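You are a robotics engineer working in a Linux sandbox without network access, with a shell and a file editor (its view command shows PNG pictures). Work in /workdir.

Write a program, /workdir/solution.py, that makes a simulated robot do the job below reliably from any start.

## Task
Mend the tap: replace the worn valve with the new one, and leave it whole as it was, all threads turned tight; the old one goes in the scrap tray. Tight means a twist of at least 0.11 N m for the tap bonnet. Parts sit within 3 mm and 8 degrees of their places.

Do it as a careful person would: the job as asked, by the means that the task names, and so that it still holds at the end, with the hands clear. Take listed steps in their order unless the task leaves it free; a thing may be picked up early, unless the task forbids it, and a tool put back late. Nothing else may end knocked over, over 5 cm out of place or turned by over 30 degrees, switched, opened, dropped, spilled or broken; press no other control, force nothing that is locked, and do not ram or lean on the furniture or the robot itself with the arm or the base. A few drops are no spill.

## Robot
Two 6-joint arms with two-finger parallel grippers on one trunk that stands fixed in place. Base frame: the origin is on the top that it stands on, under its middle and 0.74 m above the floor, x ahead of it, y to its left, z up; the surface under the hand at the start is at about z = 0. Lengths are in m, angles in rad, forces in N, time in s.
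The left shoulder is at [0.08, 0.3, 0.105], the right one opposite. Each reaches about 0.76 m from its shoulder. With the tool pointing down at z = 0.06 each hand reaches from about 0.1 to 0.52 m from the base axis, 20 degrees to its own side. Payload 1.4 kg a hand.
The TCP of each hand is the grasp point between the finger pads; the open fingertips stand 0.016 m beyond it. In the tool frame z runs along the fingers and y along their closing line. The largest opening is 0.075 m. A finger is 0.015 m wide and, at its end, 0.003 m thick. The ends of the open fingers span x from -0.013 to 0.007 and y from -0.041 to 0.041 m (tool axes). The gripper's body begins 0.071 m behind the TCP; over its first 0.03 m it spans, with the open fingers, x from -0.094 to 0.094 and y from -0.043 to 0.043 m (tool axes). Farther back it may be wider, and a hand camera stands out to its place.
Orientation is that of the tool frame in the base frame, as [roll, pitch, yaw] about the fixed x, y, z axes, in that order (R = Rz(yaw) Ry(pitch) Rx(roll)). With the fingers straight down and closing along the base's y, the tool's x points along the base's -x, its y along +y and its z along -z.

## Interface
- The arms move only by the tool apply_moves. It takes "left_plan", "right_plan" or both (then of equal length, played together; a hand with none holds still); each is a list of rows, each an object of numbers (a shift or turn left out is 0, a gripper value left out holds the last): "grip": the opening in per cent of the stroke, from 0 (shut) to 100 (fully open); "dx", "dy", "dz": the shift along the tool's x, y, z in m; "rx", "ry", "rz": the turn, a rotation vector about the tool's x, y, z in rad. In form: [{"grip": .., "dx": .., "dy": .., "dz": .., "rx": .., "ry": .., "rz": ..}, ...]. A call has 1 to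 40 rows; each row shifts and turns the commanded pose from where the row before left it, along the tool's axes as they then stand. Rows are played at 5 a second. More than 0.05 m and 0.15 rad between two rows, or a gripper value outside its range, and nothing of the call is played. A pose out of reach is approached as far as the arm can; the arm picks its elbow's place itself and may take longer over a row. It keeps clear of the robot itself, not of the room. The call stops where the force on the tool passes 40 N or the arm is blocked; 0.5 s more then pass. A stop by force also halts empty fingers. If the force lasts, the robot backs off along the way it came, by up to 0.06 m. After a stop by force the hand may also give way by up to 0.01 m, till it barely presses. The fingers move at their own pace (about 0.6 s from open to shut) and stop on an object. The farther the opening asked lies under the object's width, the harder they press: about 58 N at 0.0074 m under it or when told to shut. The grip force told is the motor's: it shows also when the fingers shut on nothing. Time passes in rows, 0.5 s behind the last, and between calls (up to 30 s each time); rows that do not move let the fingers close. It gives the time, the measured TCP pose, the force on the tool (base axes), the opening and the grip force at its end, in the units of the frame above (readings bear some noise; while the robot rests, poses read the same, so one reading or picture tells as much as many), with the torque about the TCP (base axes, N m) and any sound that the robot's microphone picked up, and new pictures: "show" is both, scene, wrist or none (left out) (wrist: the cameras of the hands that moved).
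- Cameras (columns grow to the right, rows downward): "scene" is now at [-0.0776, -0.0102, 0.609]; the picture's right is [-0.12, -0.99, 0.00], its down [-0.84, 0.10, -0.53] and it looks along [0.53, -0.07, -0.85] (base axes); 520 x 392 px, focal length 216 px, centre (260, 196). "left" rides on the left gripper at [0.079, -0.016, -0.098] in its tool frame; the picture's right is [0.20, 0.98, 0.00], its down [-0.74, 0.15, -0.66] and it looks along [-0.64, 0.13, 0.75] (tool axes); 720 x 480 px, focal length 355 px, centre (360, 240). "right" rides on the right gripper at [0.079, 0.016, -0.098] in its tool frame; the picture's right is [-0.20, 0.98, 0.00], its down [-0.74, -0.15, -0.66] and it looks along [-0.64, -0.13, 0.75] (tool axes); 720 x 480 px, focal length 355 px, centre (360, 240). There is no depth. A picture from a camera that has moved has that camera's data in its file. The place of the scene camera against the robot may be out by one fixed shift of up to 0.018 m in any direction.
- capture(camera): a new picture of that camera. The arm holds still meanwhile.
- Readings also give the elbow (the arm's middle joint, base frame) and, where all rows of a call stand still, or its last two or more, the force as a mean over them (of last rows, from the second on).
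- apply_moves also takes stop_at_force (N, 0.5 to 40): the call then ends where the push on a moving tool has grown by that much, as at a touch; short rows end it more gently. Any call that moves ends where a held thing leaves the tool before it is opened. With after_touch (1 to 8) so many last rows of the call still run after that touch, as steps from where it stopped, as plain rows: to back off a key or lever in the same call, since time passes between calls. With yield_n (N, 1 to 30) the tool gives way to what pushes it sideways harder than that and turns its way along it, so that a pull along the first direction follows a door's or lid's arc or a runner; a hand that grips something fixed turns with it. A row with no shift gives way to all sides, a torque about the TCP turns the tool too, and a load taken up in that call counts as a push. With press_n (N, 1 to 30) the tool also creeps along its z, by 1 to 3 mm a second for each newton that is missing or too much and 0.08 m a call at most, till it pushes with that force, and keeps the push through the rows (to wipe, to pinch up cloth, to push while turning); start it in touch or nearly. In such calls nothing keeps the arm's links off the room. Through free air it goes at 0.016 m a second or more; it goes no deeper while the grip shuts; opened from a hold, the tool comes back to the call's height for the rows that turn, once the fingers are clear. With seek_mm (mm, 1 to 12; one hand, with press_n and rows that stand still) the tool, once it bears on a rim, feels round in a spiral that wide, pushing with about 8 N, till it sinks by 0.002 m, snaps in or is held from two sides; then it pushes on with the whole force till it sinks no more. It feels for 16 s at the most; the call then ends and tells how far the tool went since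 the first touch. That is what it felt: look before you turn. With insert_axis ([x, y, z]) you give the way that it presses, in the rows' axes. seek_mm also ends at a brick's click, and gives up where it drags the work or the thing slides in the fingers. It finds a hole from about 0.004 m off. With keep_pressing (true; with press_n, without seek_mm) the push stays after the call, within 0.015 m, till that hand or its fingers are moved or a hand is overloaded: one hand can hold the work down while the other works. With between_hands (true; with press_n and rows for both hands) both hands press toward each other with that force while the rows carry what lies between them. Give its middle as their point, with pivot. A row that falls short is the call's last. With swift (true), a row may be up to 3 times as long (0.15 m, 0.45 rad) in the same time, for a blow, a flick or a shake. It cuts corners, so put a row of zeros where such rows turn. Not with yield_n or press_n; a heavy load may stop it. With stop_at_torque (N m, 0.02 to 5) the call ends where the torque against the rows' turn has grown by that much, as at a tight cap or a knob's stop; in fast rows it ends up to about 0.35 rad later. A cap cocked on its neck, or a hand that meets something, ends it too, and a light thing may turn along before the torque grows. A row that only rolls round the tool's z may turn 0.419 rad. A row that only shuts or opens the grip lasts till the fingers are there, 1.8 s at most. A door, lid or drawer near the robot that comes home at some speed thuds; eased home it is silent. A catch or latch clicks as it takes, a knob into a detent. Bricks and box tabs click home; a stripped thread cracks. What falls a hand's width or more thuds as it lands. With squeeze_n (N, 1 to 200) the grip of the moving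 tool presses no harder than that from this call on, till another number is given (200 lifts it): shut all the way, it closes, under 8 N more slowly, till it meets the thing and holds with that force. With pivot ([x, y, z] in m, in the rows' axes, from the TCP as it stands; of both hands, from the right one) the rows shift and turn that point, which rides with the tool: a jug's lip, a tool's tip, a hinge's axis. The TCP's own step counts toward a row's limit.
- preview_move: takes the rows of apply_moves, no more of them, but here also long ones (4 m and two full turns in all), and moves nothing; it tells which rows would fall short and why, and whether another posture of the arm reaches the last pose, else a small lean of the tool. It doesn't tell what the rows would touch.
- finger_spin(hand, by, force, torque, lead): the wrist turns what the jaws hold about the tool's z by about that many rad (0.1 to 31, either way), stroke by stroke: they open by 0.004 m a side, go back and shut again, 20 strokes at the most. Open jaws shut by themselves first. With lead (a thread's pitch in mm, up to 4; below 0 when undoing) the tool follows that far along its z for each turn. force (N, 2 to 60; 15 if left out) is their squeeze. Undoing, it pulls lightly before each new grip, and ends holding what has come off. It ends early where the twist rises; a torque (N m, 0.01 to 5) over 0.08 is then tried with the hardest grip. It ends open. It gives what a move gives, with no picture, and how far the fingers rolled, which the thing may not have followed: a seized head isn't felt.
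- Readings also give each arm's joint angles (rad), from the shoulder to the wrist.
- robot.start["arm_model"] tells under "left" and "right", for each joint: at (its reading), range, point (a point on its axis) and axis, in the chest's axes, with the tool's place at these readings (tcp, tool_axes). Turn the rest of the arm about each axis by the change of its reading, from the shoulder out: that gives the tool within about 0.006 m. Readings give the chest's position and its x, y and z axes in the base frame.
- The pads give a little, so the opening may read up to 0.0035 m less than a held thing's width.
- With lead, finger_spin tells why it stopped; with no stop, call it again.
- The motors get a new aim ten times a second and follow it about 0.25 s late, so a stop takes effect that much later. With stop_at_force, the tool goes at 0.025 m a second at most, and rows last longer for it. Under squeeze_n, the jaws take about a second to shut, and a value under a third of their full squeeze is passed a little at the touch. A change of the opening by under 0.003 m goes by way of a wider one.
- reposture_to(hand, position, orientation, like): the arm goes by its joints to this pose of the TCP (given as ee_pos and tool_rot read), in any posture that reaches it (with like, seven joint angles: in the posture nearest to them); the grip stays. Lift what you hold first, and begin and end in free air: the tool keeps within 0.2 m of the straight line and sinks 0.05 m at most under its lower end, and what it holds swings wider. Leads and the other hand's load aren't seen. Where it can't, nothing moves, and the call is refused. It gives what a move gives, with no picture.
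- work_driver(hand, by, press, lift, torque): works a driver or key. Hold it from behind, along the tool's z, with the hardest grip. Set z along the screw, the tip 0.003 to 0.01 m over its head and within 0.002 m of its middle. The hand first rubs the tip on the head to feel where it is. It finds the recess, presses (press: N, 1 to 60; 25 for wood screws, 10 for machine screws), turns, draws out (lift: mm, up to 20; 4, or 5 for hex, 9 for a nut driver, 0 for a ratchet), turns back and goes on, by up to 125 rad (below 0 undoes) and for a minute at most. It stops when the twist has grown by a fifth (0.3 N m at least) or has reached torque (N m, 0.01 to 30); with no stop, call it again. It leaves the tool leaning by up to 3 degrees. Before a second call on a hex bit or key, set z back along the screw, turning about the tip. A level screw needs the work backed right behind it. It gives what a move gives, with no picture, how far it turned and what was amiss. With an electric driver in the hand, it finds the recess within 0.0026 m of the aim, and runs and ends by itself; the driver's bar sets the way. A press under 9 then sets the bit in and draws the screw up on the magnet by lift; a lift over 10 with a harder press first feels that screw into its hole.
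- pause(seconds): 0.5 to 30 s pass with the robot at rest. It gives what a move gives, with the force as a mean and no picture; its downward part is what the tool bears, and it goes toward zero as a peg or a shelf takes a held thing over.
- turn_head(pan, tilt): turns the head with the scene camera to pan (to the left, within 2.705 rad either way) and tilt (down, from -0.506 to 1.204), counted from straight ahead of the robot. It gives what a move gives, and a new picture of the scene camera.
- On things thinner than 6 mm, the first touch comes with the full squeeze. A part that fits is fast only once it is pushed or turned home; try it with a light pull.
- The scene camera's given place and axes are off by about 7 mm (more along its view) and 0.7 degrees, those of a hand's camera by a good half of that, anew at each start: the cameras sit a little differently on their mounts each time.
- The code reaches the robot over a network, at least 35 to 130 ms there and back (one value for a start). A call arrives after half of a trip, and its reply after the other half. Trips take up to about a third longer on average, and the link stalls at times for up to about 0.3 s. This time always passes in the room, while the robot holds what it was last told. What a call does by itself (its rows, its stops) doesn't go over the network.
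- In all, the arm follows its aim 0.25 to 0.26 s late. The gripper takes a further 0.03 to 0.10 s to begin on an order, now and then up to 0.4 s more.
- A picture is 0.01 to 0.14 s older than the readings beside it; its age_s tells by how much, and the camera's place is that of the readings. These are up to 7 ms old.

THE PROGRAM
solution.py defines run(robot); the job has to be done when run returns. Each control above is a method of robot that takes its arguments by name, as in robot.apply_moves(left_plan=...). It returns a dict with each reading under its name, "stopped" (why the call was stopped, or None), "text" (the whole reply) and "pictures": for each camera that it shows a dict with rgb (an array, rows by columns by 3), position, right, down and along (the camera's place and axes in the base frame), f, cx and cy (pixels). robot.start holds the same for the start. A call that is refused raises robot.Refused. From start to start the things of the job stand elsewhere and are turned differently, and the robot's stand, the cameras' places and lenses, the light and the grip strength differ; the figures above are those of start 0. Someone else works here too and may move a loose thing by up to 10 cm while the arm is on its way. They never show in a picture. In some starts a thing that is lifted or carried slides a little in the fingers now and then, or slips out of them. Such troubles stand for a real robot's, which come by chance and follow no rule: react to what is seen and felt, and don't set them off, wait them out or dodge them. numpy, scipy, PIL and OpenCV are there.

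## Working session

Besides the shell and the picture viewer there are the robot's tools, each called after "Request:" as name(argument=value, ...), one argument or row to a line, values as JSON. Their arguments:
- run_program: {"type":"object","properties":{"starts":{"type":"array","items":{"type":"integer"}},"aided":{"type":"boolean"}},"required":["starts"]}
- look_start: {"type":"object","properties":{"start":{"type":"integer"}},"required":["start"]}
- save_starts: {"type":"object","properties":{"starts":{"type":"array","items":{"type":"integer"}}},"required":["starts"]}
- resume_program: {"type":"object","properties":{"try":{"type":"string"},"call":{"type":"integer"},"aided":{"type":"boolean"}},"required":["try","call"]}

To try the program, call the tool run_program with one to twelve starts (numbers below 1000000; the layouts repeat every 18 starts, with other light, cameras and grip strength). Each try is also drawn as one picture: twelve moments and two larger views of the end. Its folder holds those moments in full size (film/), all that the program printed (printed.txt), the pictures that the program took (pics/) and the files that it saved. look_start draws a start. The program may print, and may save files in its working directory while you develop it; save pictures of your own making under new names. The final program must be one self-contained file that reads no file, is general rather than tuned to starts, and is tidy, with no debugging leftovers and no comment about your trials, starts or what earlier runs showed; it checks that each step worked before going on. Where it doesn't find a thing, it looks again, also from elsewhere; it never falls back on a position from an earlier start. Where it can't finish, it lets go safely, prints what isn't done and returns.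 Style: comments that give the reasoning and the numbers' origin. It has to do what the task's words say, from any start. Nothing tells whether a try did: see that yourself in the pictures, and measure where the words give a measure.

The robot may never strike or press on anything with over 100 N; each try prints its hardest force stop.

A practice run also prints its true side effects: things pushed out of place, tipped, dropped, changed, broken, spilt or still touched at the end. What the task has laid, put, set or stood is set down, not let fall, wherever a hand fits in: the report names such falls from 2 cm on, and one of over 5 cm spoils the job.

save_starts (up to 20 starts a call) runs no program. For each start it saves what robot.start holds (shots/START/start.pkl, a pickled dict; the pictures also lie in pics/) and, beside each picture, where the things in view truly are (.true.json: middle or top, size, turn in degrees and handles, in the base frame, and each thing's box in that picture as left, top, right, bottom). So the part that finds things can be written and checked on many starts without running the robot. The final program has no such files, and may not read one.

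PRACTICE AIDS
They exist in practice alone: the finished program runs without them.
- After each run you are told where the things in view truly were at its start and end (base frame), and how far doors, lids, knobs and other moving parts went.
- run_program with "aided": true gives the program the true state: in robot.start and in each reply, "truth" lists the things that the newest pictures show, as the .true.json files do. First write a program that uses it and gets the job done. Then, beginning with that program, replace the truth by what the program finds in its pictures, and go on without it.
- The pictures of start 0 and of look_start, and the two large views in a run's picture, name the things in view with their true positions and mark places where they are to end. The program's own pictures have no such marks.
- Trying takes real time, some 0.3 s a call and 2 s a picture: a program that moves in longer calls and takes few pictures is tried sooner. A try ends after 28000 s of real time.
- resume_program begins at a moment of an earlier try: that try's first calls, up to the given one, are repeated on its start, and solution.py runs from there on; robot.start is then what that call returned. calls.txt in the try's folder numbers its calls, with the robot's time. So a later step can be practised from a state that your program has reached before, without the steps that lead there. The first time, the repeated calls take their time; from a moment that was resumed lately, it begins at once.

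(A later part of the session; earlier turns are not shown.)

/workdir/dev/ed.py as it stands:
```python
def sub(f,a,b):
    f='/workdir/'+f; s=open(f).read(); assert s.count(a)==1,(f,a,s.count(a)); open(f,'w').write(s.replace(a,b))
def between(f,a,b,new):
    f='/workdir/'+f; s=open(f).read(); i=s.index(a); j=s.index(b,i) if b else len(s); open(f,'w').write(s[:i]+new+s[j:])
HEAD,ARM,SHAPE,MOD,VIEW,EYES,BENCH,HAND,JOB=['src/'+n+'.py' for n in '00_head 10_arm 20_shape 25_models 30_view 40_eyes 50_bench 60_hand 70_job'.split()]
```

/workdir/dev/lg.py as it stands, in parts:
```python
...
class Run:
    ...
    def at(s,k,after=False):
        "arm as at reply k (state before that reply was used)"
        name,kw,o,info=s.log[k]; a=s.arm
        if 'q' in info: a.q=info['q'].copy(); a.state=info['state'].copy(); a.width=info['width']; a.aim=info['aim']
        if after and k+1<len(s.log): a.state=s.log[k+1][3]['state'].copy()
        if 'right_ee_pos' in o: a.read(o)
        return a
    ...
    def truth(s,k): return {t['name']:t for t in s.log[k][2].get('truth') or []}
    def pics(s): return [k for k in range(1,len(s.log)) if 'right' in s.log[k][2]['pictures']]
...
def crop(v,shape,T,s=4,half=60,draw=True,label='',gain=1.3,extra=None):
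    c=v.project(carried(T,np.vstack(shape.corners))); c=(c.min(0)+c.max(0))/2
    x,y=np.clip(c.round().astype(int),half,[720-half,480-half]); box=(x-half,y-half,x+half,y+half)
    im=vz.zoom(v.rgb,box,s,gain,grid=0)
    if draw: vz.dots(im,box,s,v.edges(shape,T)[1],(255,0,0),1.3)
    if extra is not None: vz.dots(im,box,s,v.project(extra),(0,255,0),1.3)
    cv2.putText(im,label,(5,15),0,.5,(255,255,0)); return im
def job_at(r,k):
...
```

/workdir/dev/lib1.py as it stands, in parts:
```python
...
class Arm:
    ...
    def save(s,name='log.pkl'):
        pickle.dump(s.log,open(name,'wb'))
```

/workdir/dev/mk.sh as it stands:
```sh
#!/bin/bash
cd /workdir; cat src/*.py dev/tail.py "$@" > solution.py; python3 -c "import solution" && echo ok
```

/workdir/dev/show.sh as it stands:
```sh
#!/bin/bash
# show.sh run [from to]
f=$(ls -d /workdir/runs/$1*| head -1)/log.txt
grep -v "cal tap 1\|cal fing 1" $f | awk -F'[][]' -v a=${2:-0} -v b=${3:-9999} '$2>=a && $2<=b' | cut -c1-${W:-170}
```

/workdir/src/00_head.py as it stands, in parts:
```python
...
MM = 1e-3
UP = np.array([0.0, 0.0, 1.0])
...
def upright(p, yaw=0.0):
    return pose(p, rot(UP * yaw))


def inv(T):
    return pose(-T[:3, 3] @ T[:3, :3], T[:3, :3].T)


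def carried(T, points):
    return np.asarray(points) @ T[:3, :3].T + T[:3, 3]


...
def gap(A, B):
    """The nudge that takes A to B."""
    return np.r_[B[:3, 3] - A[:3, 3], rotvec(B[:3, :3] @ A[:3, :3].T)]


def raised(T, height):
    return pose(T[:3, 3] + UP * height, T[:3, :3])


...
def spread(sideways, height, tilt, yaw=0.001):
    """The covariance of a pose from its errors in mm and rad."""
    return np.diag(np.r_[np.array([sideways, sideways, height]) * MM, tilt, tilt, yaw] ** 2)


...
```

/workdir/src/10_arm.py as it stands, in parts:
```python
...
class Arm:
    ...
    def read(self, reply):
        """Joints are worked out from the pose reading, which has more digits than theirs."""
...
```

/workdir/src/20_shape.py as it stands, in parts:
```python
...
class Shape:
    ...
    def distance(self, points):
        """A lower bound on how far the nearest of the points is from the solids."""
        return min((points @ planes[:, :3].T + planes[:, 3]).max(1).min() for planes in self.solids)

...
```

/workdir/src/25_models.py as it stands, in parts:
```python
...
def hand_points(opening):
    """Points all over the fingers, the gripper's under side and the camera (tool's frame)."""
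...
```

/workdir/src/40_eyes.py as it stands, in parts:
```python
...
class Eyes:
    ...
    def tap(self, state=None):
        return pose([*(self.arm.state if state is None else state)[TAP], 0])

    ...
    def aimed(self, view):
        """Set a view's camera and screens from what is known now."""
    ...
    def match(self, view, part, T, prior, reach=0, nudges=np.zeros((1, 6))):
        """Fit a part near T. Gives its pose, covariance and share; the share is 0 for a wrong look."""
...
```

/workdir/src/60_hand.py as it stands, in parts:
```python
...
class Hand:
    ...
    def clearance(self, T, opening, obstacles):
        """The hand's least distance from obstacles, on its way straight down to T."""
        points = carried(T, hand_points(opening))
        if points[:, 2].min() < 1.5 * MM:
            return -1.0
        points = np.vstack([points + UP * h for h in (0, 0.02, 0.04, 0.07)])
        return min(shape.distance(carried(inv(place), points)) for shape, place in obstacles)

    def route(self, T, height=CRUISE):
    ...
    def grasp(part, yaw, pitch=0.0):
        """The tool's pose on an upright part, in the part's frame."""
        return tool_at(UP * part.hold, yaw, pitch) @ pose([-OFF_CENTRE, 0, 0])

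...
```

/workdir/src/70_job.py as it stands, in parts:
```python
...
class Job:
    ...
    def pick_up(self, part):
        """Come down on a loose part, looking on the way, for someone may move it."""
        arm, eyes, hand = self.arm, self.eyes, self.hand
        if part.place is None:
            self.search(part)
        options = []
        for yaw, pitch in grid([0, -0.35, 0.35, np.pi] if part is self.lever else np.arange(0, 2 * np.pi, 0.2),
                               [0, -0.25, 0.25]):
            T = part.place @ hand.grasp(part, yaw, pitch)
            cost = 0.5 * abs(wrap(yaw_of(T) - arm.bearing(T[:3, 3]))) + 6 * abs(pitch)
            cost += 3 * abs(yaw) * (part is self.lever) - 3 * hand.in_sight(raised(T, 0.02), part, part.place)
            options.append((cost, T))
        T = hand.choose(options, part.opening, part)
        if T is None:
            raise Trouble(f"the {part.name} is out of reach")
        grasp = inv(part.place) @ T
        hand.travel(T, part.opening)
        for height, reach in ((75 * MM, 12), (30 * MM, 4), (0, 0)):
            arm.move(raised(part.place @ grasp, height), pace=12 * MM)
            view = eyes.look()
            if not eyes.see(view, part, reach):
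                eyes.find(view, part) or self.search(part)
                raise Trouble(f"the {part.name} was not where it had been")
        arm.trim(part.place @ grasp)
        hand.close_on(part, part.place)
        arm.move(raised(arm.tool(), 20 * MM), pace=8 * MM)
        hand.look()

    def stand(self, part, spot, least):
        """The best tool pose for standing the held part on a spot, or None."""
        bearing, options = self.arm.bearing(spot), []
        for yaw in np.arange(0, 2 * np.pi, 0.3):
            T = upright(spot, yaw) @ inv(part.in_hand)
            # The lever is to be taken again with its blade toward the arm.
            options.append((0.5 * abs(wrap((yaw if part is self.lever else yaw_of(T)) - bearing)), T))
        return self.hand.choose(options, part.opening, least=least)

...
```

```bash
cd /workdir; cat > dev/t1.py <<'E'
exec(open('/workdir/dev/lg.py').read())
ims=[]
for name,k in (('017_start3',290),('017_start6',298),('017_start7',317)):
    r=Run(name); j,v=job_at(r,k); part=j.bonnet
    j.arm.state=r.at(k,True).state.copy(); v=j.eyes.aimed(v)
    print(name,r.truth(k).get('tap bonnet'), j.eyes.tap()[:3,3]*1000)
    fits=[j.eyes.match(v, part, raised(j.eyes.tap(), level), spread(0.5, 1.0, 0.02, 0.1)) for level in part.seat + np.arange(-2*MM, part.rise + MM, 2 * MM)]
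    for T,_,s in fits: print(gap(raised(j.eyes.tap(),part.seat),T)*1000,round(s,2))
    T=max(fits,key=lambda f:f[2])[0]
    ims+= [crop(v,part.shape,raised(j.eyes.tap(),part.seat),4,70,label='seat'),crop(v,part.shape,T,4,70,label='best')]
from PIL import Image
Image.fromarray(np.vstack([np.hstack(ims[0::2]),np.hstack(ims[1::2])])).save('/tmp/a.png')
E
python3 dev/t1.py | cut -c1-250
```

```text
017_start3 {'name': 'tap bonnet', 'centre': [0.246, -0.16, 0.104], 'size': [0.037, 0.037, 0.042], 'yaw': 56.0, 'tilt': 0, 'foot_top_z': [0.084, 0.125]} [ 245.5 -163.9    0. ]
[ 0.5  0.2 -0.8  0.6  9.6 -0.3] 0.6
[0.2 0.1 0.2 2.8 6.  0. ] 0.6
[-0.  -0.   1.4  5.4 -0.8  0.1] 0.59
[-0.2 -0.1  2.6  8.7 -8.8  0.2] 0.63
[ -0.4  -0.2   3.9  12.2 -18.6  -0.7] 0.54
[-0.2 -0.1  7.6  7.5  7.6  0.1] 0.3
[ 0.  -0.1  9.7 -4.1 12.9 -0. ] 0.32
017_start6 {'name': 'tap bonnet', 'centre': [0.246, -0.16, 0.104], 'size': [0.037, 0.037, 0.042], 'yaw': 63.0, 'tilt': 0, 'foot_top_z': [0.084, 0.125]} [ 245.9 -152.6    0. ]
[ 0.6 -0.  -0.7 -4.9  6.4  0. ] 0.59
[ 0.3 -0.2  0.4 -2.   0.7  0. ] 0.59
[ 0.1 -0.   1.6  7.4 -4.8  0. ] 0.6
[ -0.   -0.1   2.8  11.5 -15.2  -0.5] 0.6
[ -0.1  -0.1   4.2  16.9 -25.3  -0.3] 0.55
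[  0.2  -0.2   7.6  -0.4 -10.4   0.6] 0.34
[ 0.  -0.1 10.1 -8.6 11.8  0.4] 0.28
017_start7 {'name': 'tap bonnet', 'centre': [0.246, -0.16, 0.104], 'size': [0.037, 0.037, 0.042], 'yaw': 65.0, 'tilt': 0, 'foot_top_z': [0.084, 0.125]} [ 248.5 -162.3    0. ]
[ 0.3  0.5 -0.6  1.  15.  -0.2] 0.56
[ 0.3  0.1  0.6 -1.5  3.2 -0. ] 0.55
[ 0.  -0.   1.6 -0.6 -2.3 -0. ] 0.57
[-0.2 -0.1  2.8  4.4 -9.5  0.1] 0.6
[ -0.2  -0.1   4.1  10.8 -23.4  -0.3] 0.56
[-0.2  0.3  7.8 32.6  8.9  5.9] 0.31
[-0.3  0.2  9.7 21.3  5.   0.7] 0.27
```

View /tmp/a.png

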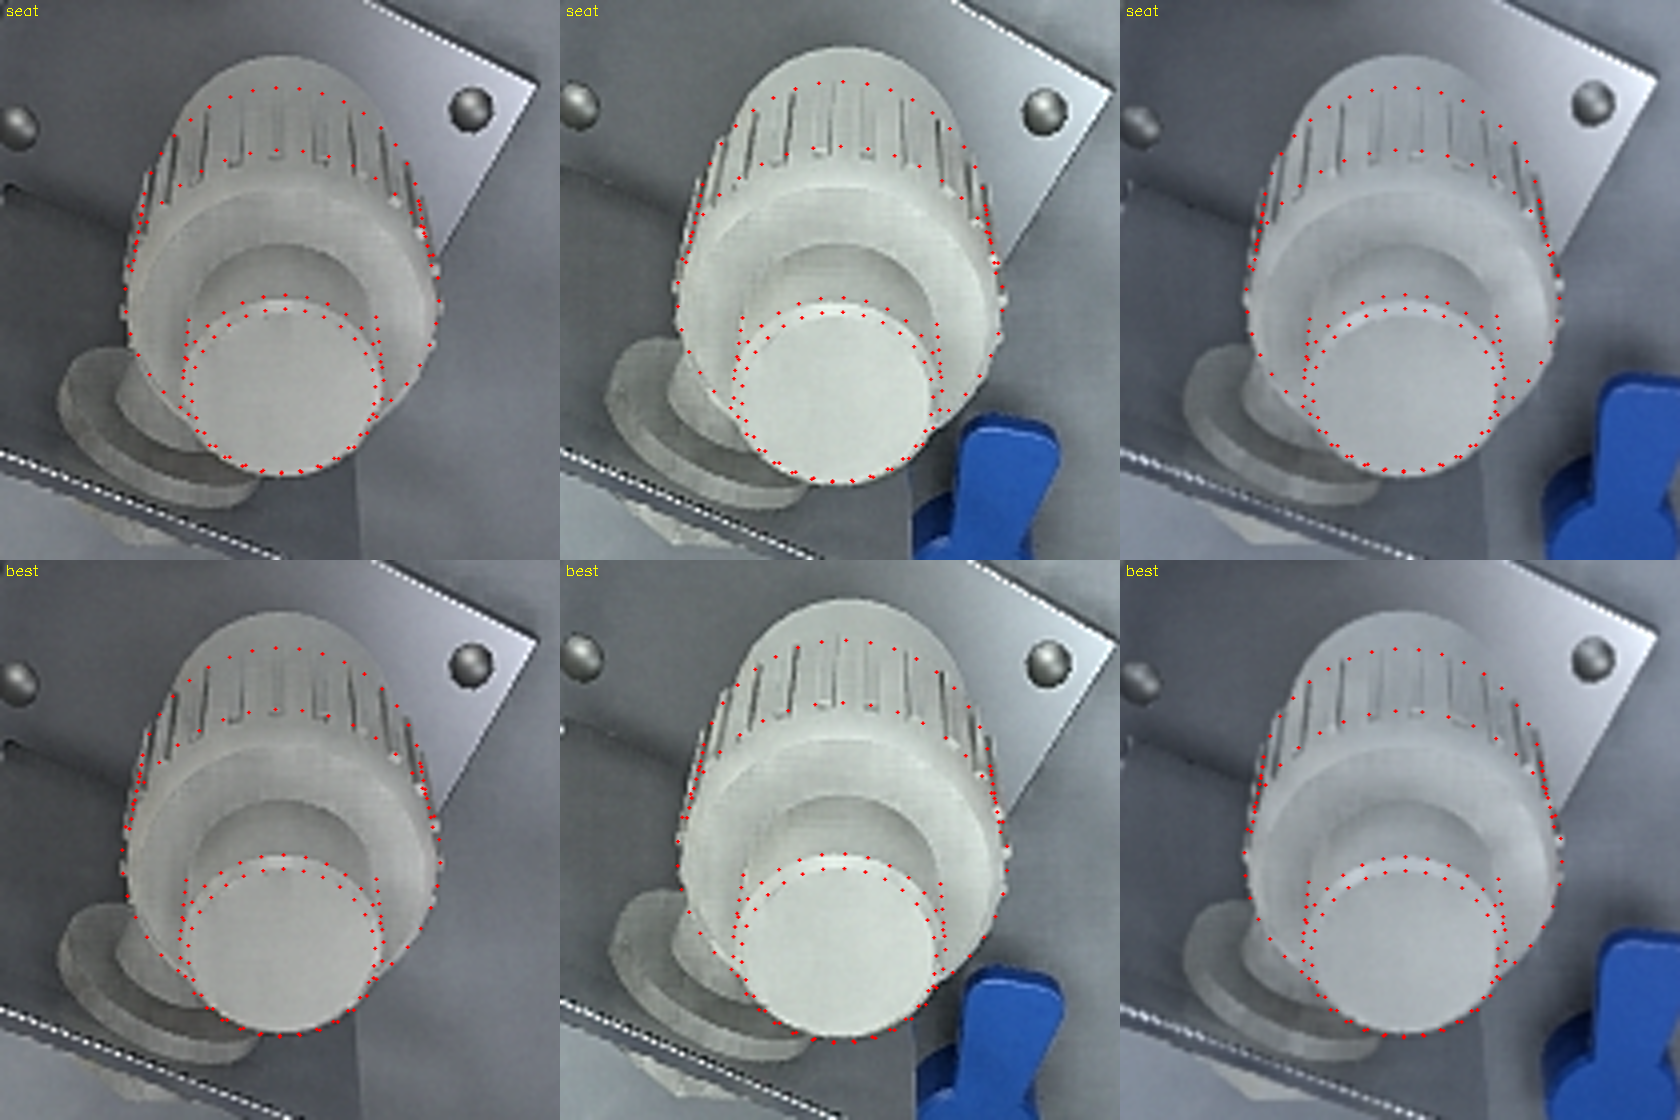

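```bash
cd /workdir; cat > dev/t1.py <<'E'
exec(open('/workdir/dev/lg.py').read())
for name in ('017_start3','017_start6','017_start7'):
    r=Run(name)
    for k in r.pics():
        st=r.log[k][3]['stack']
        if 'see_on_tap' not in st: continue
        j,v=job_at(r,k); 
        j.arm.state=r.at(k,True).state.copy(); v=j.eyes.aimed(v)
        part=[j.valve,j.spring,j.bonnet,j.lever][len(j.eyes.stack)]
        fits=[j.eyes.match(v, part, raised(j.eyes.tap(), level), spread(0.4, 4.0, 0.005, 0.1)) for level in part.seat + np.arange(0, part.rise + MM, 2 * MM)]
        print(name,k,part.name,' '.join(f'{(T[2,3]-part.seat)*1000:.1f}/{s:.2f}' for T,_,s in fits))
E
python3 dev/t1.py | cut -c1-250
```

```text
017_start3 151 new valve 0.9/0.74
017_start3 179 spring 1.6/0.67
017_start3 290 bonnet 0.7/0.60 0.8/0.60 0.8/0.60 0.9/0.60 6.8/0.30 7.7/0.31
017_start3 318 lever -0.0/0.77 0.0/0.77 0.1/0.78
017_start6 159 new valve 0.5/0.82
017_start6 192 spring -1.0/0.00
017_start6 194 spring 0.5/0.74
017_start6 298 bonnet 0.9/0.56 1.0/0.55 1.0/0.55 1.1/0.59 6.9/0.34 11.0/0.30
017_start6 337 lever -0.5/0.83 -0.4/0.83 4.6/0.50
017_start7 166 new valve 1.6/0.81
017_start7 200 spring 0.2/0.59
017_start7 317 bonnet 1.3/0.56 1.3/0.56 1.4/0.57 1.4/0.57 3.4/0.38 9.2/0.22
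017_start7 359 lever -0.8/0.76 -0.7/0.75 -0.4/0.73
```

```bash
cd /workdir; cat > /tmp/e.py <<'E'
exec(open('/workdir/dev/ed.py').read())
sub(EYES,"spread(0.5, 1.0, 0.02, 0.1))","spread(0.4, 4, 0.005, 0.1))")
sub(HAND,'''        points = carried(T, hand_points(opening))
        if points[:, 2].min() < 1.5 * MM:
            return -1.0
        points = np.vstack([points + UP * h for h in (0, 0.02, 0.04, 0.07)])
        return min(shape.distance(carried(inv(place), points)) for shape, place in obstacles)
''','''        points = np.vstack([carried(raised(T, h), hand_points(opening)) for h in (0, 0.02, 0.04, 0.07)])
        return min(shape.distance(carried(inv(place), points)) for shape, place in obstacles)

    @staticmethod
    def off_bench(T, opening, least):
        """T, raised as far as it takes to keep the whole hand so far over the bench."""
        return raised(T, max(least - carried(T, hand_points(opening))[:, 2].min(), 0))
''')
sub(JOB,"            T = part.place @ hand.grasp(part, yaw, pitch)\n","            T = hand.off_bench(part.place @ hand.grasp(part, yaw, pitch), part.opening, 2 * MM)\n")
sub(JOB,"            T = upright(spot, yaw) @ inv(part.in_hand)\n","            T = self.hand.off_bench(upright(spot, yaw) @ inv(part.in_hand), part.opening, 0)\n")
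E
python3 /tmp/e.py; dev/mk.sh
```

```text
ok
```

Request:
run_program(
  starts=[4,10,11,12,13,14,15,16],
  aided=true,
)

```text
start 4: the program ran to its end; ended at 493 s after 350 calls; force stops 0; side effects: none; picture: runs/018_start4/film.png
truly, at the start (base frame, m): new valve middle [0.329, 0.025, 0.024], turned 118.0 degrees; tap bonnet middle [0.196, -0.16, 0.104], turned -90.0 degrees; tap lever middle [0.183, -0.16, 0.12], turned -90.0 degrees; tap scrap top [0.297, -0.262, 0.004], turned 146.0 degrees; cover plate middle [0.436, 0.36, 0.015], turned -90.0 degrees; pulley frame middle [0.326, 0.36, 0.038], turned -90.0 degrees; scrap tray middle [0.297, -0.262, 0.013], turned 146.0 degrees; cable guard middle [0.386, 0.16, 0.02], turned -90.0 degrees; pulley wheel middle [0.296, 0.16, 0.01], turned -90.0 degrees; rubber bumper middle [0.211, 0.325, 0.009], turned -90.0 degrees; star knob middle [0.211, 0.255, 0.009], turned -90.0 degrees; pulley leaflet middle [0.615, 0.36, 0.133], turned -90.0 degrees; tap leaflet middle [0.557, -0.125, 0.133], turned -110.0 degrees; short spacer middle [0.206, 0.185, 0.005], turned -90.0 degrees; brass bush middle [0.206, 0.12, 0.014], turned -90.0 degrees; pulley wheel middle [0.296, 0.56, 0.01], turned -90.0 degrees
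truly, at the end (base frame, m): tap bonnet middle [0.196, -0.16, 0.104], turned 68.0 degrees; tap lever middle [0.183, -0.16, 0.12], turned -90.0 degrees; worn valve middle [0.3, -0.264, 0.028], turned -123.0 degrees; tap scrap top [0.297, -0.262, 0.004], turned 146.0 degrees; cover plate middle [0.436, 0.36, 0.015], turned -90.0 degrees; pulley frame middle [0.326, 0.36, 0.038], turned -90.0 degrees; cable guard middle [0.386, 0.16, 0.02], turned -90.0 degrees; pulley wheel middle [0.296, 0.16, 0.01], turned -90.0 degrees; rubber bumper middle [0.211, 0.325, 0.009], turned -90.0 degrees; star knob middle [0.211, 0.255, 0.009], turned -90.0 degrees; pulley leaflet middle [0.615, 0.36, 0.133], turned -90.0 degrees; long spacer middle [0.211, 0.395, 0.02], turned -90.0 degrees; short spacer middle [0.206, 0.185, 0.005], turned -90.0 degrees; scrap tray middle [0.297, -0.262, 0.013], turned 146.0 degrees; brass bush middle [0.206, 0.12, 0.014], turned -90.0 degrees; pulley wheel middle [0.296, 0.56, 0.01], turned -90.0 degrees
truly, parts that move: yellow mailer left lid wing turns from 90 (shut) to 0 (open) degrees: 0 at the start, 0 to 0 on the way, 0 at the end; yellow mailer left inner wall turns from 90 (shut) to 0 (open) degrees: 0 at the start, 0 to 0 on the way, 0 at the end; yellow mailer left back ear turns from 90 (shut) to 0 (open) degrees: 0 at the start, 0 to 0 on the way, 0 at the end
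The tap is mended.

start 10: the program ran to its end; ended at 455 s after 322 calls; force stops 0; side effects: none; picture: runs/018_start10/film.png
truly, at the start (base frame, m): new valve middle [0.108, -0.102, 0.024], turned 140.0 degrees; tap bonnet middle [0.196, -0.16, 0.104], turned -90.0 degrees; tap lever middle [0.183, -0.16, 0.12], turned -90.0 degrees; tap scrap top [0.247, -0.292, 0.004], turned -65.0 degrees; cover plate middle [0.436, 0.36, 0.015], turned -90.0 degrees; scrap tray middle [0.247, -0.292, 0.013], turned -65.0 degrees; pulley frame middle [0.326, 0.36, 0.038], turned -90.0 degrees; cable guard middle [0.386, 0.16, 0.02], turned -90.0 degrees; pulley wheel middle [0.296, 0.16, 0.01], turned -90.0 degrees; rubber bumper middle [0.211, 0.325, 0.009], turned -90.0 degrees; star knob middle [0.211, 0.255, 0.009], turned -90.0 degrees; pulley leaflet middle [0.615, 0.36, 0.133], turned -90.0 degrees; tap leaflet middle [0.471, -0.13, 0.133], turned -101.0 degrees; short spacer middle [0.206, 0.185, 0.005], turned -90.0 degrees; yellow mailer left inner wall middle [0.141, -0.453, 0.002], turned to 0.0 degrees (shut 90.0, open 0.0); yellow mailer left back ear middle [0.226, -0.519, 0.002], turned to 0.0 degrees (shut 90.0, open 0.0)
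truly, at the end (base frame, m): tap bonnet middle [0.196, -0.16, 0.104], turned 69.0 degrees; tap lever middle [0.183, -0.16, 0.12], turned -90.0 degrees; worn valve middle [0.248, -0.289, 0.028], turned -124.0 degrees; tap scrap top [0.247, -0.292, 0.004], turned -65.0 degrees; cover plate middle [0.436, 0.36, 0.015], turned -90.0 degrees; pulley frame middle [0.326, 0.36, 0.038], turned -90.0 degrees; cable guard middle [0.386, 0.16, 0.02], turned -90.0 degrees; pulley wheel middle [0.296, 0.16, 0.01], turned -90.0 degrees; rubber bumper middle [0.211, 0.325, 0.009], turned -90.0 degrees; star knob middle [0.211, 0.255, 0.009], turned -90.0 degrees; pulley leaflet middle [0.615, 0.36, 0.133], turned -90.0 degrees; long spacer middle [0.211, 0.395, 0.02], turned -90.0 degrees; short spacer middle [0.206, 0.185, 0.005], turned -90.0 degrees; scrap tray middle [0.247, -0.292, 0.013], turned -65.0 degrees; brass bush middle [0.206, 0.12, 0.014], turned -90.0 degrees; pulley wheel middle [0.296, 0.56, 0.01], turned -90.0 degrees
truly, parts that move: yellow mailer left inner wall turns from 90 (shut) to 0 (open) degrees: 0 at the start, 0 to 0 on the way, 0 at the end; yellow mailer left back ear turns from 90 (shut) to 0 (open) degrees: 0 at the start, 0 to 0 on the way, 0 at the end; yellow mailer left outer wall turns from 90 (shut) to 0 (open) degrees: -0 at the start, -0 to -0 on the way, -0 at the end
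The tap is mended.

start 11: the program ran to its end; ended at 476 s after 314 calls; force stops 0; side effects: none; picture: runs/018_start11/film.png
truly, at the start (base frame, m): new valve middle [0.158, -0.116, 0.024], turned -93.0 degrees; tap bonnet middle [0.196, -0.21, 0.104], turned -90.0 degrees; tap lever middle [0.183, -0.21, 0.12], turned -90.0 degrees; tap scrap top [0.226, -0.356, 0.004], turned 85.0 degrees; cover plate middle [0.436, 0.31, 0.015], turned -90.0 degrees; pulley frame middle [0.326, 0.31, 0.038], turned -90.0 degrees; scrap tray middle [0.226, -0.356, 0.013], turned 85.0 degrees; tap leaflet middle [0.444, -0.166, 0.133], turned -85.0 degrees; cable guard middle [0.386, 0.11, 0.02], turned -90.0 degrees; pulley leaflet middle [0.615, 0.31, 0.133], turned -90.0 degrees; long spacer middle [0.211, 0.345, 0.02], turned -90.0 degrees; rubber bumper middle [0.211, 0.275, 0.009], turned -90.0 degrees; star knob middle [0.211, 0.205, 0.009], turned -90.0 degrees; pulley wheel middle [0.296, 0.11, 0.01], turned -90.0 degrees; short spacer middle [0.206, 0.135, 0.005], turned -90.0 degrees; yellow mailer left inner wall middle [0.141, -0.503, 0.002], turned to 0.0 degrees (shut 90.0, open 0.0)
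truly, at the end (base frame, m): tap bonnet middle [0.196, -0.21, 0.104], turned 60.0 degrees; tap lever middle [0.183, -0.21, 0.12], turned -90.0 degrees; worn valve middle [0.229, -0.363, 0.028], turned -140.0 degrees; tap scrap top [0.225, -0.356, 0.004], turned 85.0 degrees; cover plate middle [0.436, 0.31, 0.015], turned -90.0 degrees; pulley frame middle [0.326, 0.31, 0.038], turned -90.0 degrees; cable guard middle [0.386, 0.11, 0.02], turned -90.0 degrees; pulley leaflet middle [0.615, 0.31, 0.133], turned -90.0 degrees; long spacer middle [0.211, 0.345, 0.02], turned -90.0 degrees; rubber bumper middle [0.211, 0.275, 0.009], turned -90.0 degrees; star knob middle [0.211, 0.205, 0.009], turned -90.0 degrees; pulley wheel middle [0.296, 0.11, 0.01], turned -90.0 degrees; scrap tray middle [0.225, -0.356, 0.013], turned 85.0 degrees; pulley wheel middle [0.296, 0.51, 0.01], turned -90.0 degrees; short spacer middle [0.206, 0.135, 0.005], turned -90.0 degrees; tap leaflet middle [0.444, -0.166, 0.133], turned -85.0 degrees
truly, parts that move: yellow mailer left inner wall turns from 90 (shut) to 0 (open) degrees: 0 at the start, 0 to 0 on the way, 0 at the end; yellow mailer left wall top turns from 90 (shut) to 0 (open) degrees: 0 at the start, 0 to 0 on the way, 0 at the end; yellow mailer left back ear turns from 90 (shut) to 0 (open) degrees: 0 at the start, 0 to 0 on the way, 0 at the end; yellow mailer left outer wall turns from 90 (shut) to 0 (open) degrees: -0 at the start, -0 to -0 on the way, -0 at the end
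The tap is mended.

start 12: the program ran to its end; ended at 500 s after 342 calls; force stops 0; side effects: none; picture: runs/018_start12/film.png
truly, at the start (base frame, m): new valve middle [0.256, 0.008, 0.024], turned 39.0 degrees; tap bonnet middle [0.246, -0.16, 0.104], turned -90.0 degrees; tap lever middle [0.233, -0.16, 0.12], turned -90.0 degrees; tap scrap top [0.245, -0.271, 0.004], turned -114.0 degrees; pulley frame middle [0.376, 0.36, 0.038], turned -90.0 degrees; cover plate middle [0.486, 0.36, 0.015], turned -90.0 degrees; cable guard middle [0.436, 0.16, 0.02], turned -90.0 degrees; rubber bumper middle [0.261, 0.325, 0.009], turned -90.0 degrees; star knob middle [0.261, 0.255, 0.009], turned -90.0 degrees; pulley wheel middle [0.346, 0.16, 0.01], turned -90.0 degrees; scrap tray middle [0.245, -0.271, 0.013], turned -114.0 degrees; long spacer middle [0.261, 0.395, 0.02], turned -90.0 degrees; short spacer middle [0.256, 0.185, 0.005], turned -90.0 degrees; brass bush middle [0.256, 0.12, 0.014], turned -90.0 degrees; tap leaflet middle [0.586, -0.1, 0.133], turned -97.0 degrees; pulley leaflet middle [0.665, 0.36, 0.133], turned -90.0 degrees
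truly, at the end (base frame, m): tap bonnet middle [0.246, -0.16, 0.104], turned 59.0 degrees; tap lever middle [0.233, -0.16, 0.12], turned -90.0 degrees; worn valve middle [0.245, -0.272, 0.028], turned -124.0 degrees; tap scrap top [0.245, -0.271, 0.004], turned -114.0 degrees; pulley frame middle [0.376, 0.36, 0.038], turned -90.0 degrees; cover plate middle [0.486, 0.36, 0.015], turned -90.0 degrees; cable guard middle [0.436, 0.16, 0.02], turned -90.0 degrees; rubber bumper middle [0.261, 0.325, 0.009], turned -90.0 degrees; star knob middle [0.261, 0.255, 0.009], turned -90.0 degrees; pulley wheel middle [0.346, 0.16, 0.01], turned -90.0 degrees; long spacer middle [0.261, 0.395, 0.02], turned -90.0 degrees; short spacer middle [0.256, 0.185, 0.005], turned -90.0 degrees; scrap tray middle [0.245, -0.271, 0.013], turned -114.0 degrees; brass bush middle [0.256, 0.12, 0.014], turned -90.0 degrees; pulley leaflet middle [0.665, 0.36, 0.133], turned -90.0 degrees; pulley wheel middle [0.346, 0.56, 0.01], turned -90.0 degrees
truly, parts that move: yellow mailer left inner wall turns from 90 (shut) to 0 (open) degrees: 0 at the start, 0 to 0 on the way, 0 at the end; yellow mailer left wall top turns from 90 (shut) to 0 (open) degrees: 0 at the start, 0 to 0 on the way, 0 at the end
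Trying again, since the lever was not where it had been.
The tap is mended.

start 13: the program ran to its end; ended at 490 s after 351 calls; force stops 0; side effects: none; picture: runs/018_start13/film.png
truly, at the start (base frame, m): new valve middle [0.223, -0.051, 0.024], turned -83.0 degrees; tap bonnet middle [0.246, -0.16, 0.104], turned -90.0 degrees; tap lever middle [0.233, -0.16, 0.12], turned -90.0 degrees; tap scrap top [0.336, -0.28, 0.004], turned -81.0 degrees; pulley frame middle [0.376, 0.36, 0.038], turned -90.0 degrees; scrap tray middle [0.336, -0.28, 0.013], turned -81.0 degrees; cover plate middle [0.486, 0.36, 0.015], turned -90.0 degrees; cable guard middle [0.436, 0.16, 0.02], turned -90.0 degrees; rubber bumper middle [0.261, 0.325, 0.009], turned -90.0 degrees; star knob middle [0.261, 0.255, 0.009], turned -90.0 degrees; pulley wheel middle [0.346, 0.16, 0.01], turned -90.0 degrees; long spacer middle [0.261, 0.395, 0.02], turned -90.0 degrees; short spacer middle [0.256, 0.185, 0.005], turned -90.0 degrees; tap leaflet middle [0.583, -0.143, 0.133], turned -92.0 degrees; brass bush middle [0.256, 0.12, 0.014], turned -90.0 degrees; yellow mailer left lid wing middle [0.364, -0.533, 0.002], turned to 0.0 degrees (shut 90.0, open 0.0)
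truly, at the end (base frame, m): tap bonnet middle [0.246, -0.16, 0.104], turned 59.0 degrees; tap lever middle [0.233, -0.162, 0.12], turned -81.0 degrees; worn valve middle [0.339, -0.283, 0.028], turned -124.0 degrees; tap scrap top [0.336, -0.28, 0.004], turned -81.0 degrees; pulley frame middle [0.376, 0.36, 0.038], turned -90.0 degrees; cover plate middle [0.486, 0.36, 0.015], turned -90.0 degrees; cable guard middle [0.436, 0.16, 0.02], turned -90.0 degrees; rubber bumper middle [0.261, 0.325, 0.009], turned -90.0 degrees; star knob middle [0.261, 0.255, 0.009], turned -90.0 degrees; pulley wheel middle [0.346, 0.16, 0.01], turned -90.0 degrees; long spacer middle [0.261, 0.395, 0.02], turned -90.0 degrees; short spacer middle [0.256, 0.185, 0.005], turned -90.0 degrees; brass bush middle [0.256, 0.12, 0.014], turned -90.0 degrees; scrap tray middle [0.336, -0.28, 0.013], turned -81.0 degrees; pulley leaflet middle [0.665, 0.36, 0.133], turned -90.0 degrees; pulley wheel middle [0.346, 0.56, 0.01], turned -90.0 degrees
truly, parts that move: yellow mailer left lid wing turns from 90 (shut) to 0 (open) degrees: 0 at the start, 0 to 0 on the way, 0 at the end; yellow mailer left inner wall turns from 90 (shut) to 0 (open) degrees: 0 at the start, 0 to 0 on the way, 0 at the end; yellow mailer left wall top turns from 90 (shut) to 0 (open) degrees: 0 at the start, 0 to 0 on the way, 0 at the end
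The tap is mended.

start 14: the program ran to its end; ended at 472 s after 324 calls; force stops 0; side effects: none; picture: runs/018_start14/film.png
truly, at the start (base frame, m): new valve middle [0.342, -0.068, 0.024], turned 121.0 degrees; tap bonnet middle [0.246, -0.16, 0.104], turned -90.0 degrees; tap lever middle [0.233, -0.16, 0.12], turned -90.0 degrees; tap scrap top [0.176, -0.028, 0.004], turned -174.0 degrees; pulley frame middle [0.376, 0.36, 0.038], turned -90.0 degrees; cover plate middle [0.486, 0.36, 0.015], turned -90.0 degrees; cable guard middle [0.436, 0.16, 0.02], turned -90.0 degrees; rubber bumper middle [0.261, 0.325, 0.009], turned -90.0 degrees; star knob middle [0.261, 0.255, 0.009], turned -90.0 degrees; pulley wheel middle [0.346, 0.16, 0.01], turned -90.0 degrees; long spacer middle [0.261, 0.395, 0.02], turned -90.0 degrees; tap leaflet middle [0.525, -0.123, 0.133], turned -78.0 degrees; short spacer middle [0.256, 0.185, 0.005], turned -90.0 degrees; brass bush middle [0.256, 0.12, 0.014], turned -90.0 degrees; yellow mailer left lid wing middle [0.364, -0.533, 0.002], turned to 0.0 degrees (shut 90.0, open 0.0); pulley leaflet middle [0.665, 0.36, 0.133], turned -90.0 degrees
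truly, at the end (base frame, m): tap bonnet middle [0.246, -0.16, 0.104], turned 63.0 degrees; tap lever middle [0.233, -0.16, 0.12], turned -90.0 degrees; worn valve middle [0.177, -0.031, 0.028], turned -56.0 degrees; tap scrap top [0.176, -0.028, 0.004], turned -174.0 degrees; pulley frame middle [0.376, 0.36, 0.038], turned -90.0 degrees; cover plate middle [0.486, 0.36, 0.015], turned -90.0 degrees; cable guard middle [0.436, 0.16, 0.02], turned -90.0 degrees; rubber bumper middle [0.261, 0.325, 0.009], turned -90.0 degrees; star knob middle [0.261, 0.255, 0.009], turned -90.0 degrees; pulley wheel middle [0.346, 0.16, 0.01], turned -90.0 degrees; long spacer middle [0.261, 0.395, 0.02], turned -90.0 degrees; short spacer middle [0.256, 0.185, 0.005], turned -90.0 degrees; brass bush middle [0.256, 0.12, 0.014], turned -90.0 degrees; scrap tray middle [0.176, -0.028, 0.013], turned -174.0 degrees; pulley leaflet middle [0.665, 0.36, 0.133], turned -90.0 degrees; pulley wheel middle [0.346, 0.56, 0.01], turned -90.0 degrees
truly, parts that move: yellow mailer left lid wing turns from 90 (shut) to 0 (open) degrees: 0 at the start, 0 to 0 on the way, 0 at the end; yellow mailer left inner wall turns from 90 (shut) to 0 (open) degrees: 0 at the start, 0 to 0 on the way, 0 at the end; yellow mailer left wall top turns from 90 (shut) to 0 (open) degrees: 0 at the start, 0 to 0 on the way, 0 at the end
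The tap is mended.

start 15: the program ran to its end; ended at 475 s after 337 calls; force stops 0; side effects: none; picture: runs/018_start15/film.png
truly, at the start (base frame, m): new valve middle [0.063, -0.107, 0.024], turned 162.0 degrees; tap bonnet middle [0.246, -0.16, 0.104], turned -90.0 degrees; tap lever middle [0.233, -0.16, 0.12], turned -90.0 degrees; tap scrap top [0.236, -0.015, 0.004], turned -171.0 degrees; pulley frame middle [0.376, 0.36, 0.038], turned -90.0 degrees; cover plate middle [0.486, 0.36, 0.015], turned -90.0 degrees; cable guard middle [0.436, 0.16, 0.02], turned -90.0 degrees; rubber bumper middle [0.261, 0.325, 0.009], turned -90.0 degrees; star knob middle [0.261, 0.255, 0.009], turned -90.0 degrees; pulley wheel middle [0.346, 0.16, 0.01], turned -90.0 degrees; long spacer middle [0.261, 0.395, 0.02], turned -90.0 degrees; short spacer middle [0.256, 0.185, 0.005], turned -90.0 degrees; tap leaflet middle [0.524, -0.106, 0.133], turned -81.0 degrees; brass bush middle [0.256, 0.12, 0.014], turned -90.0 degrees; yellow mailer left lid wing middle [0.364, -0.533, 0.002], turned to 0.0 degrees (shut 90.0, open 0.0); pulley leaflet middle [0.665, 0.36, 0.133], turned -90.0 degrees
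truly, at the end (base frame, m): tap bonnet middle [0.246, -0.16, 0.104], turned 75.0 degrees; tap lever middle [0.233, -0.16, 0.12], turned -89.0 degrees; worn valve middle [0.238, -0.018, 0.028], turned -73.0 degrees; tap scrap top [0.236, -0.015, 0.004], turned -171.0 degrees; pulley frame middle [0.376, 0.36, 0.038], turned -90.0 degrees; cover plate middle [0.486, 0.36, 0.015], turned -90.0 degrees; cable guard middle [0.436, 0.16, 0.02], turned -90.0 degrees; rubber bumper middle [0.261, 0.325, 0.009], turned -90.0 degrees; star knob middle [0.261, 0.255, 0.009], turned -90.0 degrees; pulley wheel middle [0.346, 0.16, 0.01], turned -90.0 degrees; long spacer middle [0.261, 0.395, 0.02], turned -90.0 degrees; short spacer middle [0.256, 0.185, 0.005], turned -90.0 degrees; brass bush middle [0.256, 0.12, 0.014], turned -90.0 degrees; scrap tray middle [0.236, -0.015, 0.013], turned -171.0 degrees; pulley leaflet middle [0.665, 0.36, 0.133], turned -90.0 degrees; pulley wheel middle [0.346, 0.56, 0.01], turned -90.0 degrees
truly, parts that move: yellow mailer left lid wing turns from 90 (shut) to 0 (open) degrees: 0 at the start, 0 to 0 on the way, 0 at the end; yellow mailer left inner wall turns from 90 (shut) to 0 (open) degrees: 0 at the start, 0 to 0 on the way, 0 at the end; yellow mailer left wall top turns from 90 (shut) to 0 (open) degrees: 0 at the start, 0 to 0 on the way, 0 at the end
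The tap is mended.

start 16: the program ran to its end; ended at 497 s after 336 calls; force stops 0; side effects: none; picture: runs/018_start16/film.png
truly, at the start (base frame, m): new valve middle [0.283, -0.06, 0.024], turned 29.0 degrees; tap bonnet middle [0.246, -0.16, 0.104], turned -90.0 degrees; tap lever middle [0.233, -0.16, 0.12], turned -90.0 degrees; tap scrap top [0.163, 0.045, 0.004], turned -77.0 degrees; pulley frame middle [0.376, 0.36, 0.038], turned -90.0 degrees; cover plate middle [0.486, 0.36, 0.015], turned -90.0 degrees; cable guard middle [0.436, 0.16, 0.02], turned -90.0 degrees; rubber bumper middle [0.261, 0.325, 0.009], turned -90.0 degrees; star knob middle [0.261, 0.255, 0.009], turned -90.0 degrees; pulley wheel middle [0.346, 0.16, 0.01], turned -90.0 degrees; long spacer middle [0.261, 0.395, 0.02], turned -90.0 degrees; short spacer middle [0.256, 0.185, 0.005], turned -90.0 degrees; yellow mailer left inner wall middle [0.191, -0.453, 0.002], turned to 0.0 degrees (shut 90.0, open 0.0); brass bush middle [0.256, 0.12, 0.014], turned -90.0 degrees; yellow mailer left wall top middle [0.191, -0.483, 0.002], turned to 0.0 degrees (shut 90.0, open 0.0); yellow mailer left back ear middle [0.276, -0.519, 0.002], turned to 0.0 degrees (shut 90.0, open 0.0)
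truly, at the end (base frame, m): tap bonnet middle [0.246, -0.16, 0.104], turned 56.0 degrees; tap lever middle [0.233, -0.16, 0.12], turned -90.0 degrees; worn valve middle [0.17, 0.047, 0.028], turned -56.0 degrees; tap scrap top [0.163, 0.045, 0.004], turned -77.0 degrees; pulley frame middle [0.376, 0.36, 0.038], turned -90.0 degrees; cover plate middle [0.486, 0.36, 0.015], turned -90.0 degrees; cable guard middle [0.436, 0.16, 0.02], turned -90.0 degrees; rubber bumper middle [0.261, 0.325, 0.009], turned -90.0 degrees; star knob middle [0.261, 0.255, 0.009], turned -90.0 degrees; pulley wheel middle [0.346, 0.16, 0.01], turned -90.0 degrees; long spacer middle [0.261, 0.395, 0.02], turned -90.0 degrees; short spacer middle [0.256, 0.185, 0.005], turned -90.0 degrees; brass bush middle [0.256, 0.12, 0.014], turned -90.0 degrees; pulley leaflet middle [0.665, 0.36, 0.133], turned -90.0 degrees; tap leaflet middle [0.501, -0.117, 0.133], turned -107.0 degrees; pulley wheel middle [0.346, 0.56, 0.01], turned -90.0 degrees
truly, parts that move: yellow mailer left inner wall turns from 90 (shut) to 0 (open) degrees: 0 at the start, 0 to 0 on the way, 0 at the end; yellow mailer left wall top turns from 90 (shut) to 0 (open) degrees: 0 at the start, 0 to 0 on the way, 0 at the end; yellow mailer left back ear turns from 90 (shut) to 0 (open) degrees: 0 at the start, 0 to 0 on the way, 0 at the end; yellow mailer left outer wall turns from 90 (shut) to 0 (open) degrees: -0 at the start, -0 to -0 on the way, -0 at the end
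The tap is mended.
```

```bash
cd /workdir; dev/show.sh 018_start13 305 | cut -c1-150; grep -n "TROUBLE\|twist\|cal .* 0 \|held 0\|see .* 0 0\| ! " runs/018_start*/log.txt | grep -v "heard: pop\|heard: snap" | cut -c1-170; for s in 4 10 11 12 13 14 15 16; do echo -n "$s: "; grep "lead_in\|dip" runs/018_start$s/log.txt | awk '{printf "%s ", ($2=="lead_in"? "| "$3 : ".")}'; grep on_tap runs/018_start$s/log.txt | grep -v see_ | awk '{printf "%s ", $NF}'; echo; done
```

```text
[310]    twist 0.46
[312] see_on_tap bonnet t=449
[314]    on_tap bonnet 1.3
[314] persist lever t=451
[314] pick_up lever t=451
[318]    see lever 1 0.64 [ 1.2  0.4 -0.3  1.2 -0.6 -1.4] [320.6 -81.8  -0.4]
[320]    see lever 1 0.62 [-0.  -0.1 -0.4 -1.   2.7 -3.9] [320.4 -81.9  -0.5]
[322]    see lever 1 0.58 [-1.   0.1  0.2 -4.7  2.3  1.1] [319.6 -81.7  -0.7]
[325]    trim 3 [-0.3  0.5 -1.1] [ 12.2  11.8 -10.1]
[326]    close lever 0.0278 [-2.6  0.  18.4]
[328]    held 1 0.44 [-1.8 -0.1 18.3] [-5.9 15.2]
[328] snap_on lever t=464
[328] lead_in lever t=464
[330]    held 1 0.44 [-1.8 -0.1 18.3] [-6.2 14.8]
[332]    held 1 0.45 [-1.8 -0.1 18.4] [-8. 16.]
[334]    trim 2 [ 0.1 -0.1 -0.8] [-10.8   4.5  -0.9]
[335]    dip [ 0.5 -0.1 -1.9]
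[336]    lower [  0.7   0.5   8.2   0.2 -11.5   0.9] [1.6, -0.5, 2.7]
[338]    held 1 0.49 [-1.8 -0.1 18.3] [-12.3  15.4]
[341]    trim 3 [-0.  -0.1  0.1] [-6.2  8.7 -6.6]
[342]    dip [ 0.9  0.4 -1.9]
[345]   ! apply_moves persist>install>snap_on>lead_in>lower>move>follow>play | None | heard: snap
[345]    lower [  1.5   0.   -3.2   6.  -12.3  -5.9] [2.3, 0.5, 1.9]
[346]    lower [  1.4   0.1  -3.6   6.  -10.3  -4.8] [0.9, -0.4, 5.8]
[348] see_on_tap lever t=486
[350]    on_tap lever 0.1
[351] cpu 25 pics 56
runs/018_start10/log.txt:31:[27]    cal tap 0 0.32 [ 0.6  0.7 -0.6 -2.1  0.3  0.6]
runs/018_start10/log.txt:165:[288]    twist 0.36
runs/018_start11/log.txt:158:[281]    twist 0.42
runs/018_start12/log.txt:173:[288]    twist 0.34
runs/018_start12/log.txt:182:[298]    see lever 0 0.04 [ 0.1 -0.1  0.   0.2  0.1 -0. ] [310.2 -70.2  -0.2]
runs/018_start12/log.txt:187:[300] TROUBLE the lever was not where it had been
runs/018_start13/log.txt:60:[87]    cal tap 0 0.40 [-0.4 -0.  -0.3  2.9  0.8 -0.6]
runs/018_start13/log.txt:173:[310]    twist 0.46
runs/018_start14/log.txt:58:[88]    cal tap 0 0.36 [-0.4  0.3 -0.  -0.4 -0.6  0.3]
runs/018_start14/log.txt:61:[95]    cal tap 0 0.34 [ 0.2  0.   0.1 -0.1 -0.3  0.2]
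runs/018_start14/log.txt:165:[293]    twist 0.35
runs/018_start15/log.txt:160:[297]    twist 0.28
runs/018_start16/log.txt:170:[301]    twist 0.29
runs/018_start4/log.txt:169:[313]    twist 0.38
4: | new . | spring . | bonnet . . | lever . . 0.0 0.0 0.7 0.0 
10: | new . | spring . | bonnet . | lever . . 0.0 0.0 0.7 0.0 
11: | new . | spring . | bonnet . | lever . . 0.0 None 0.0 0.1 0.0 
12: | new . | spring . | bonnet . | lever . . 0.0 None 0.0 1.1 0.0 
13: | new . | spring . | bonnet . | lever . . . 0.0 0.0 1.3 0.1 
14: | new . | spring . | bonnet . | lever . . 0.0 None 0.0 1.2 0.1 
15: | new . | spring . | bonnet . . | lever . . 0.0 0.0 0.4 0.0 
16: | new . | spring . | bonnet . | lever . . 0.0 None 0.0 0.5 0.6 
```

```bash
cd /workdir; cat dev/held.py; python3 dev/moves.py 018_start4 018_start10 018_start11 018_start12 018_start13 018_start14 018_start15 018_start16 | cut -c1-200 | head -60
```

```text
exec(open('/workdir/dev/lg.py').read())
TN={'lever':'tap lever','bonnet':'tap bonnet','spring':'valve spring','new valve':'new valve','worn valve':'worn valve'}
for rn in sys.argv[1:]:
    r=Run(rn); print(rn,end=''); last=None
    for k in r.pics():
        i=r.log[k][3]; t=r.truth(k)
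        if i.get('held') and TN[i['held'][0]] in t and k+1<len(r.log):
            n=i['held'][0]; x=t[TN[n]]; a=r.at(k,True); T=a.tool(); h=(r.log[k+1][3].get('held') or i['held'])[1]
            if n!=last: print('\n ',k,n,end=': ')
            last=n
            print('%.1f/%.1f%s'%(T[2,3]*1000-x['foot_top_z'][0]*1000,T[2,3]*1000-(T@h)[2,3]*1000,'' if x['tilt']<3 else '(t%d)'%x['tilt']),end=' ')
    print()
018_start12 lever moved between 296 298 [299. -77.   9.] [348. -23.   9.] -73.0 -84.0 0 ['persist', 'install']
```

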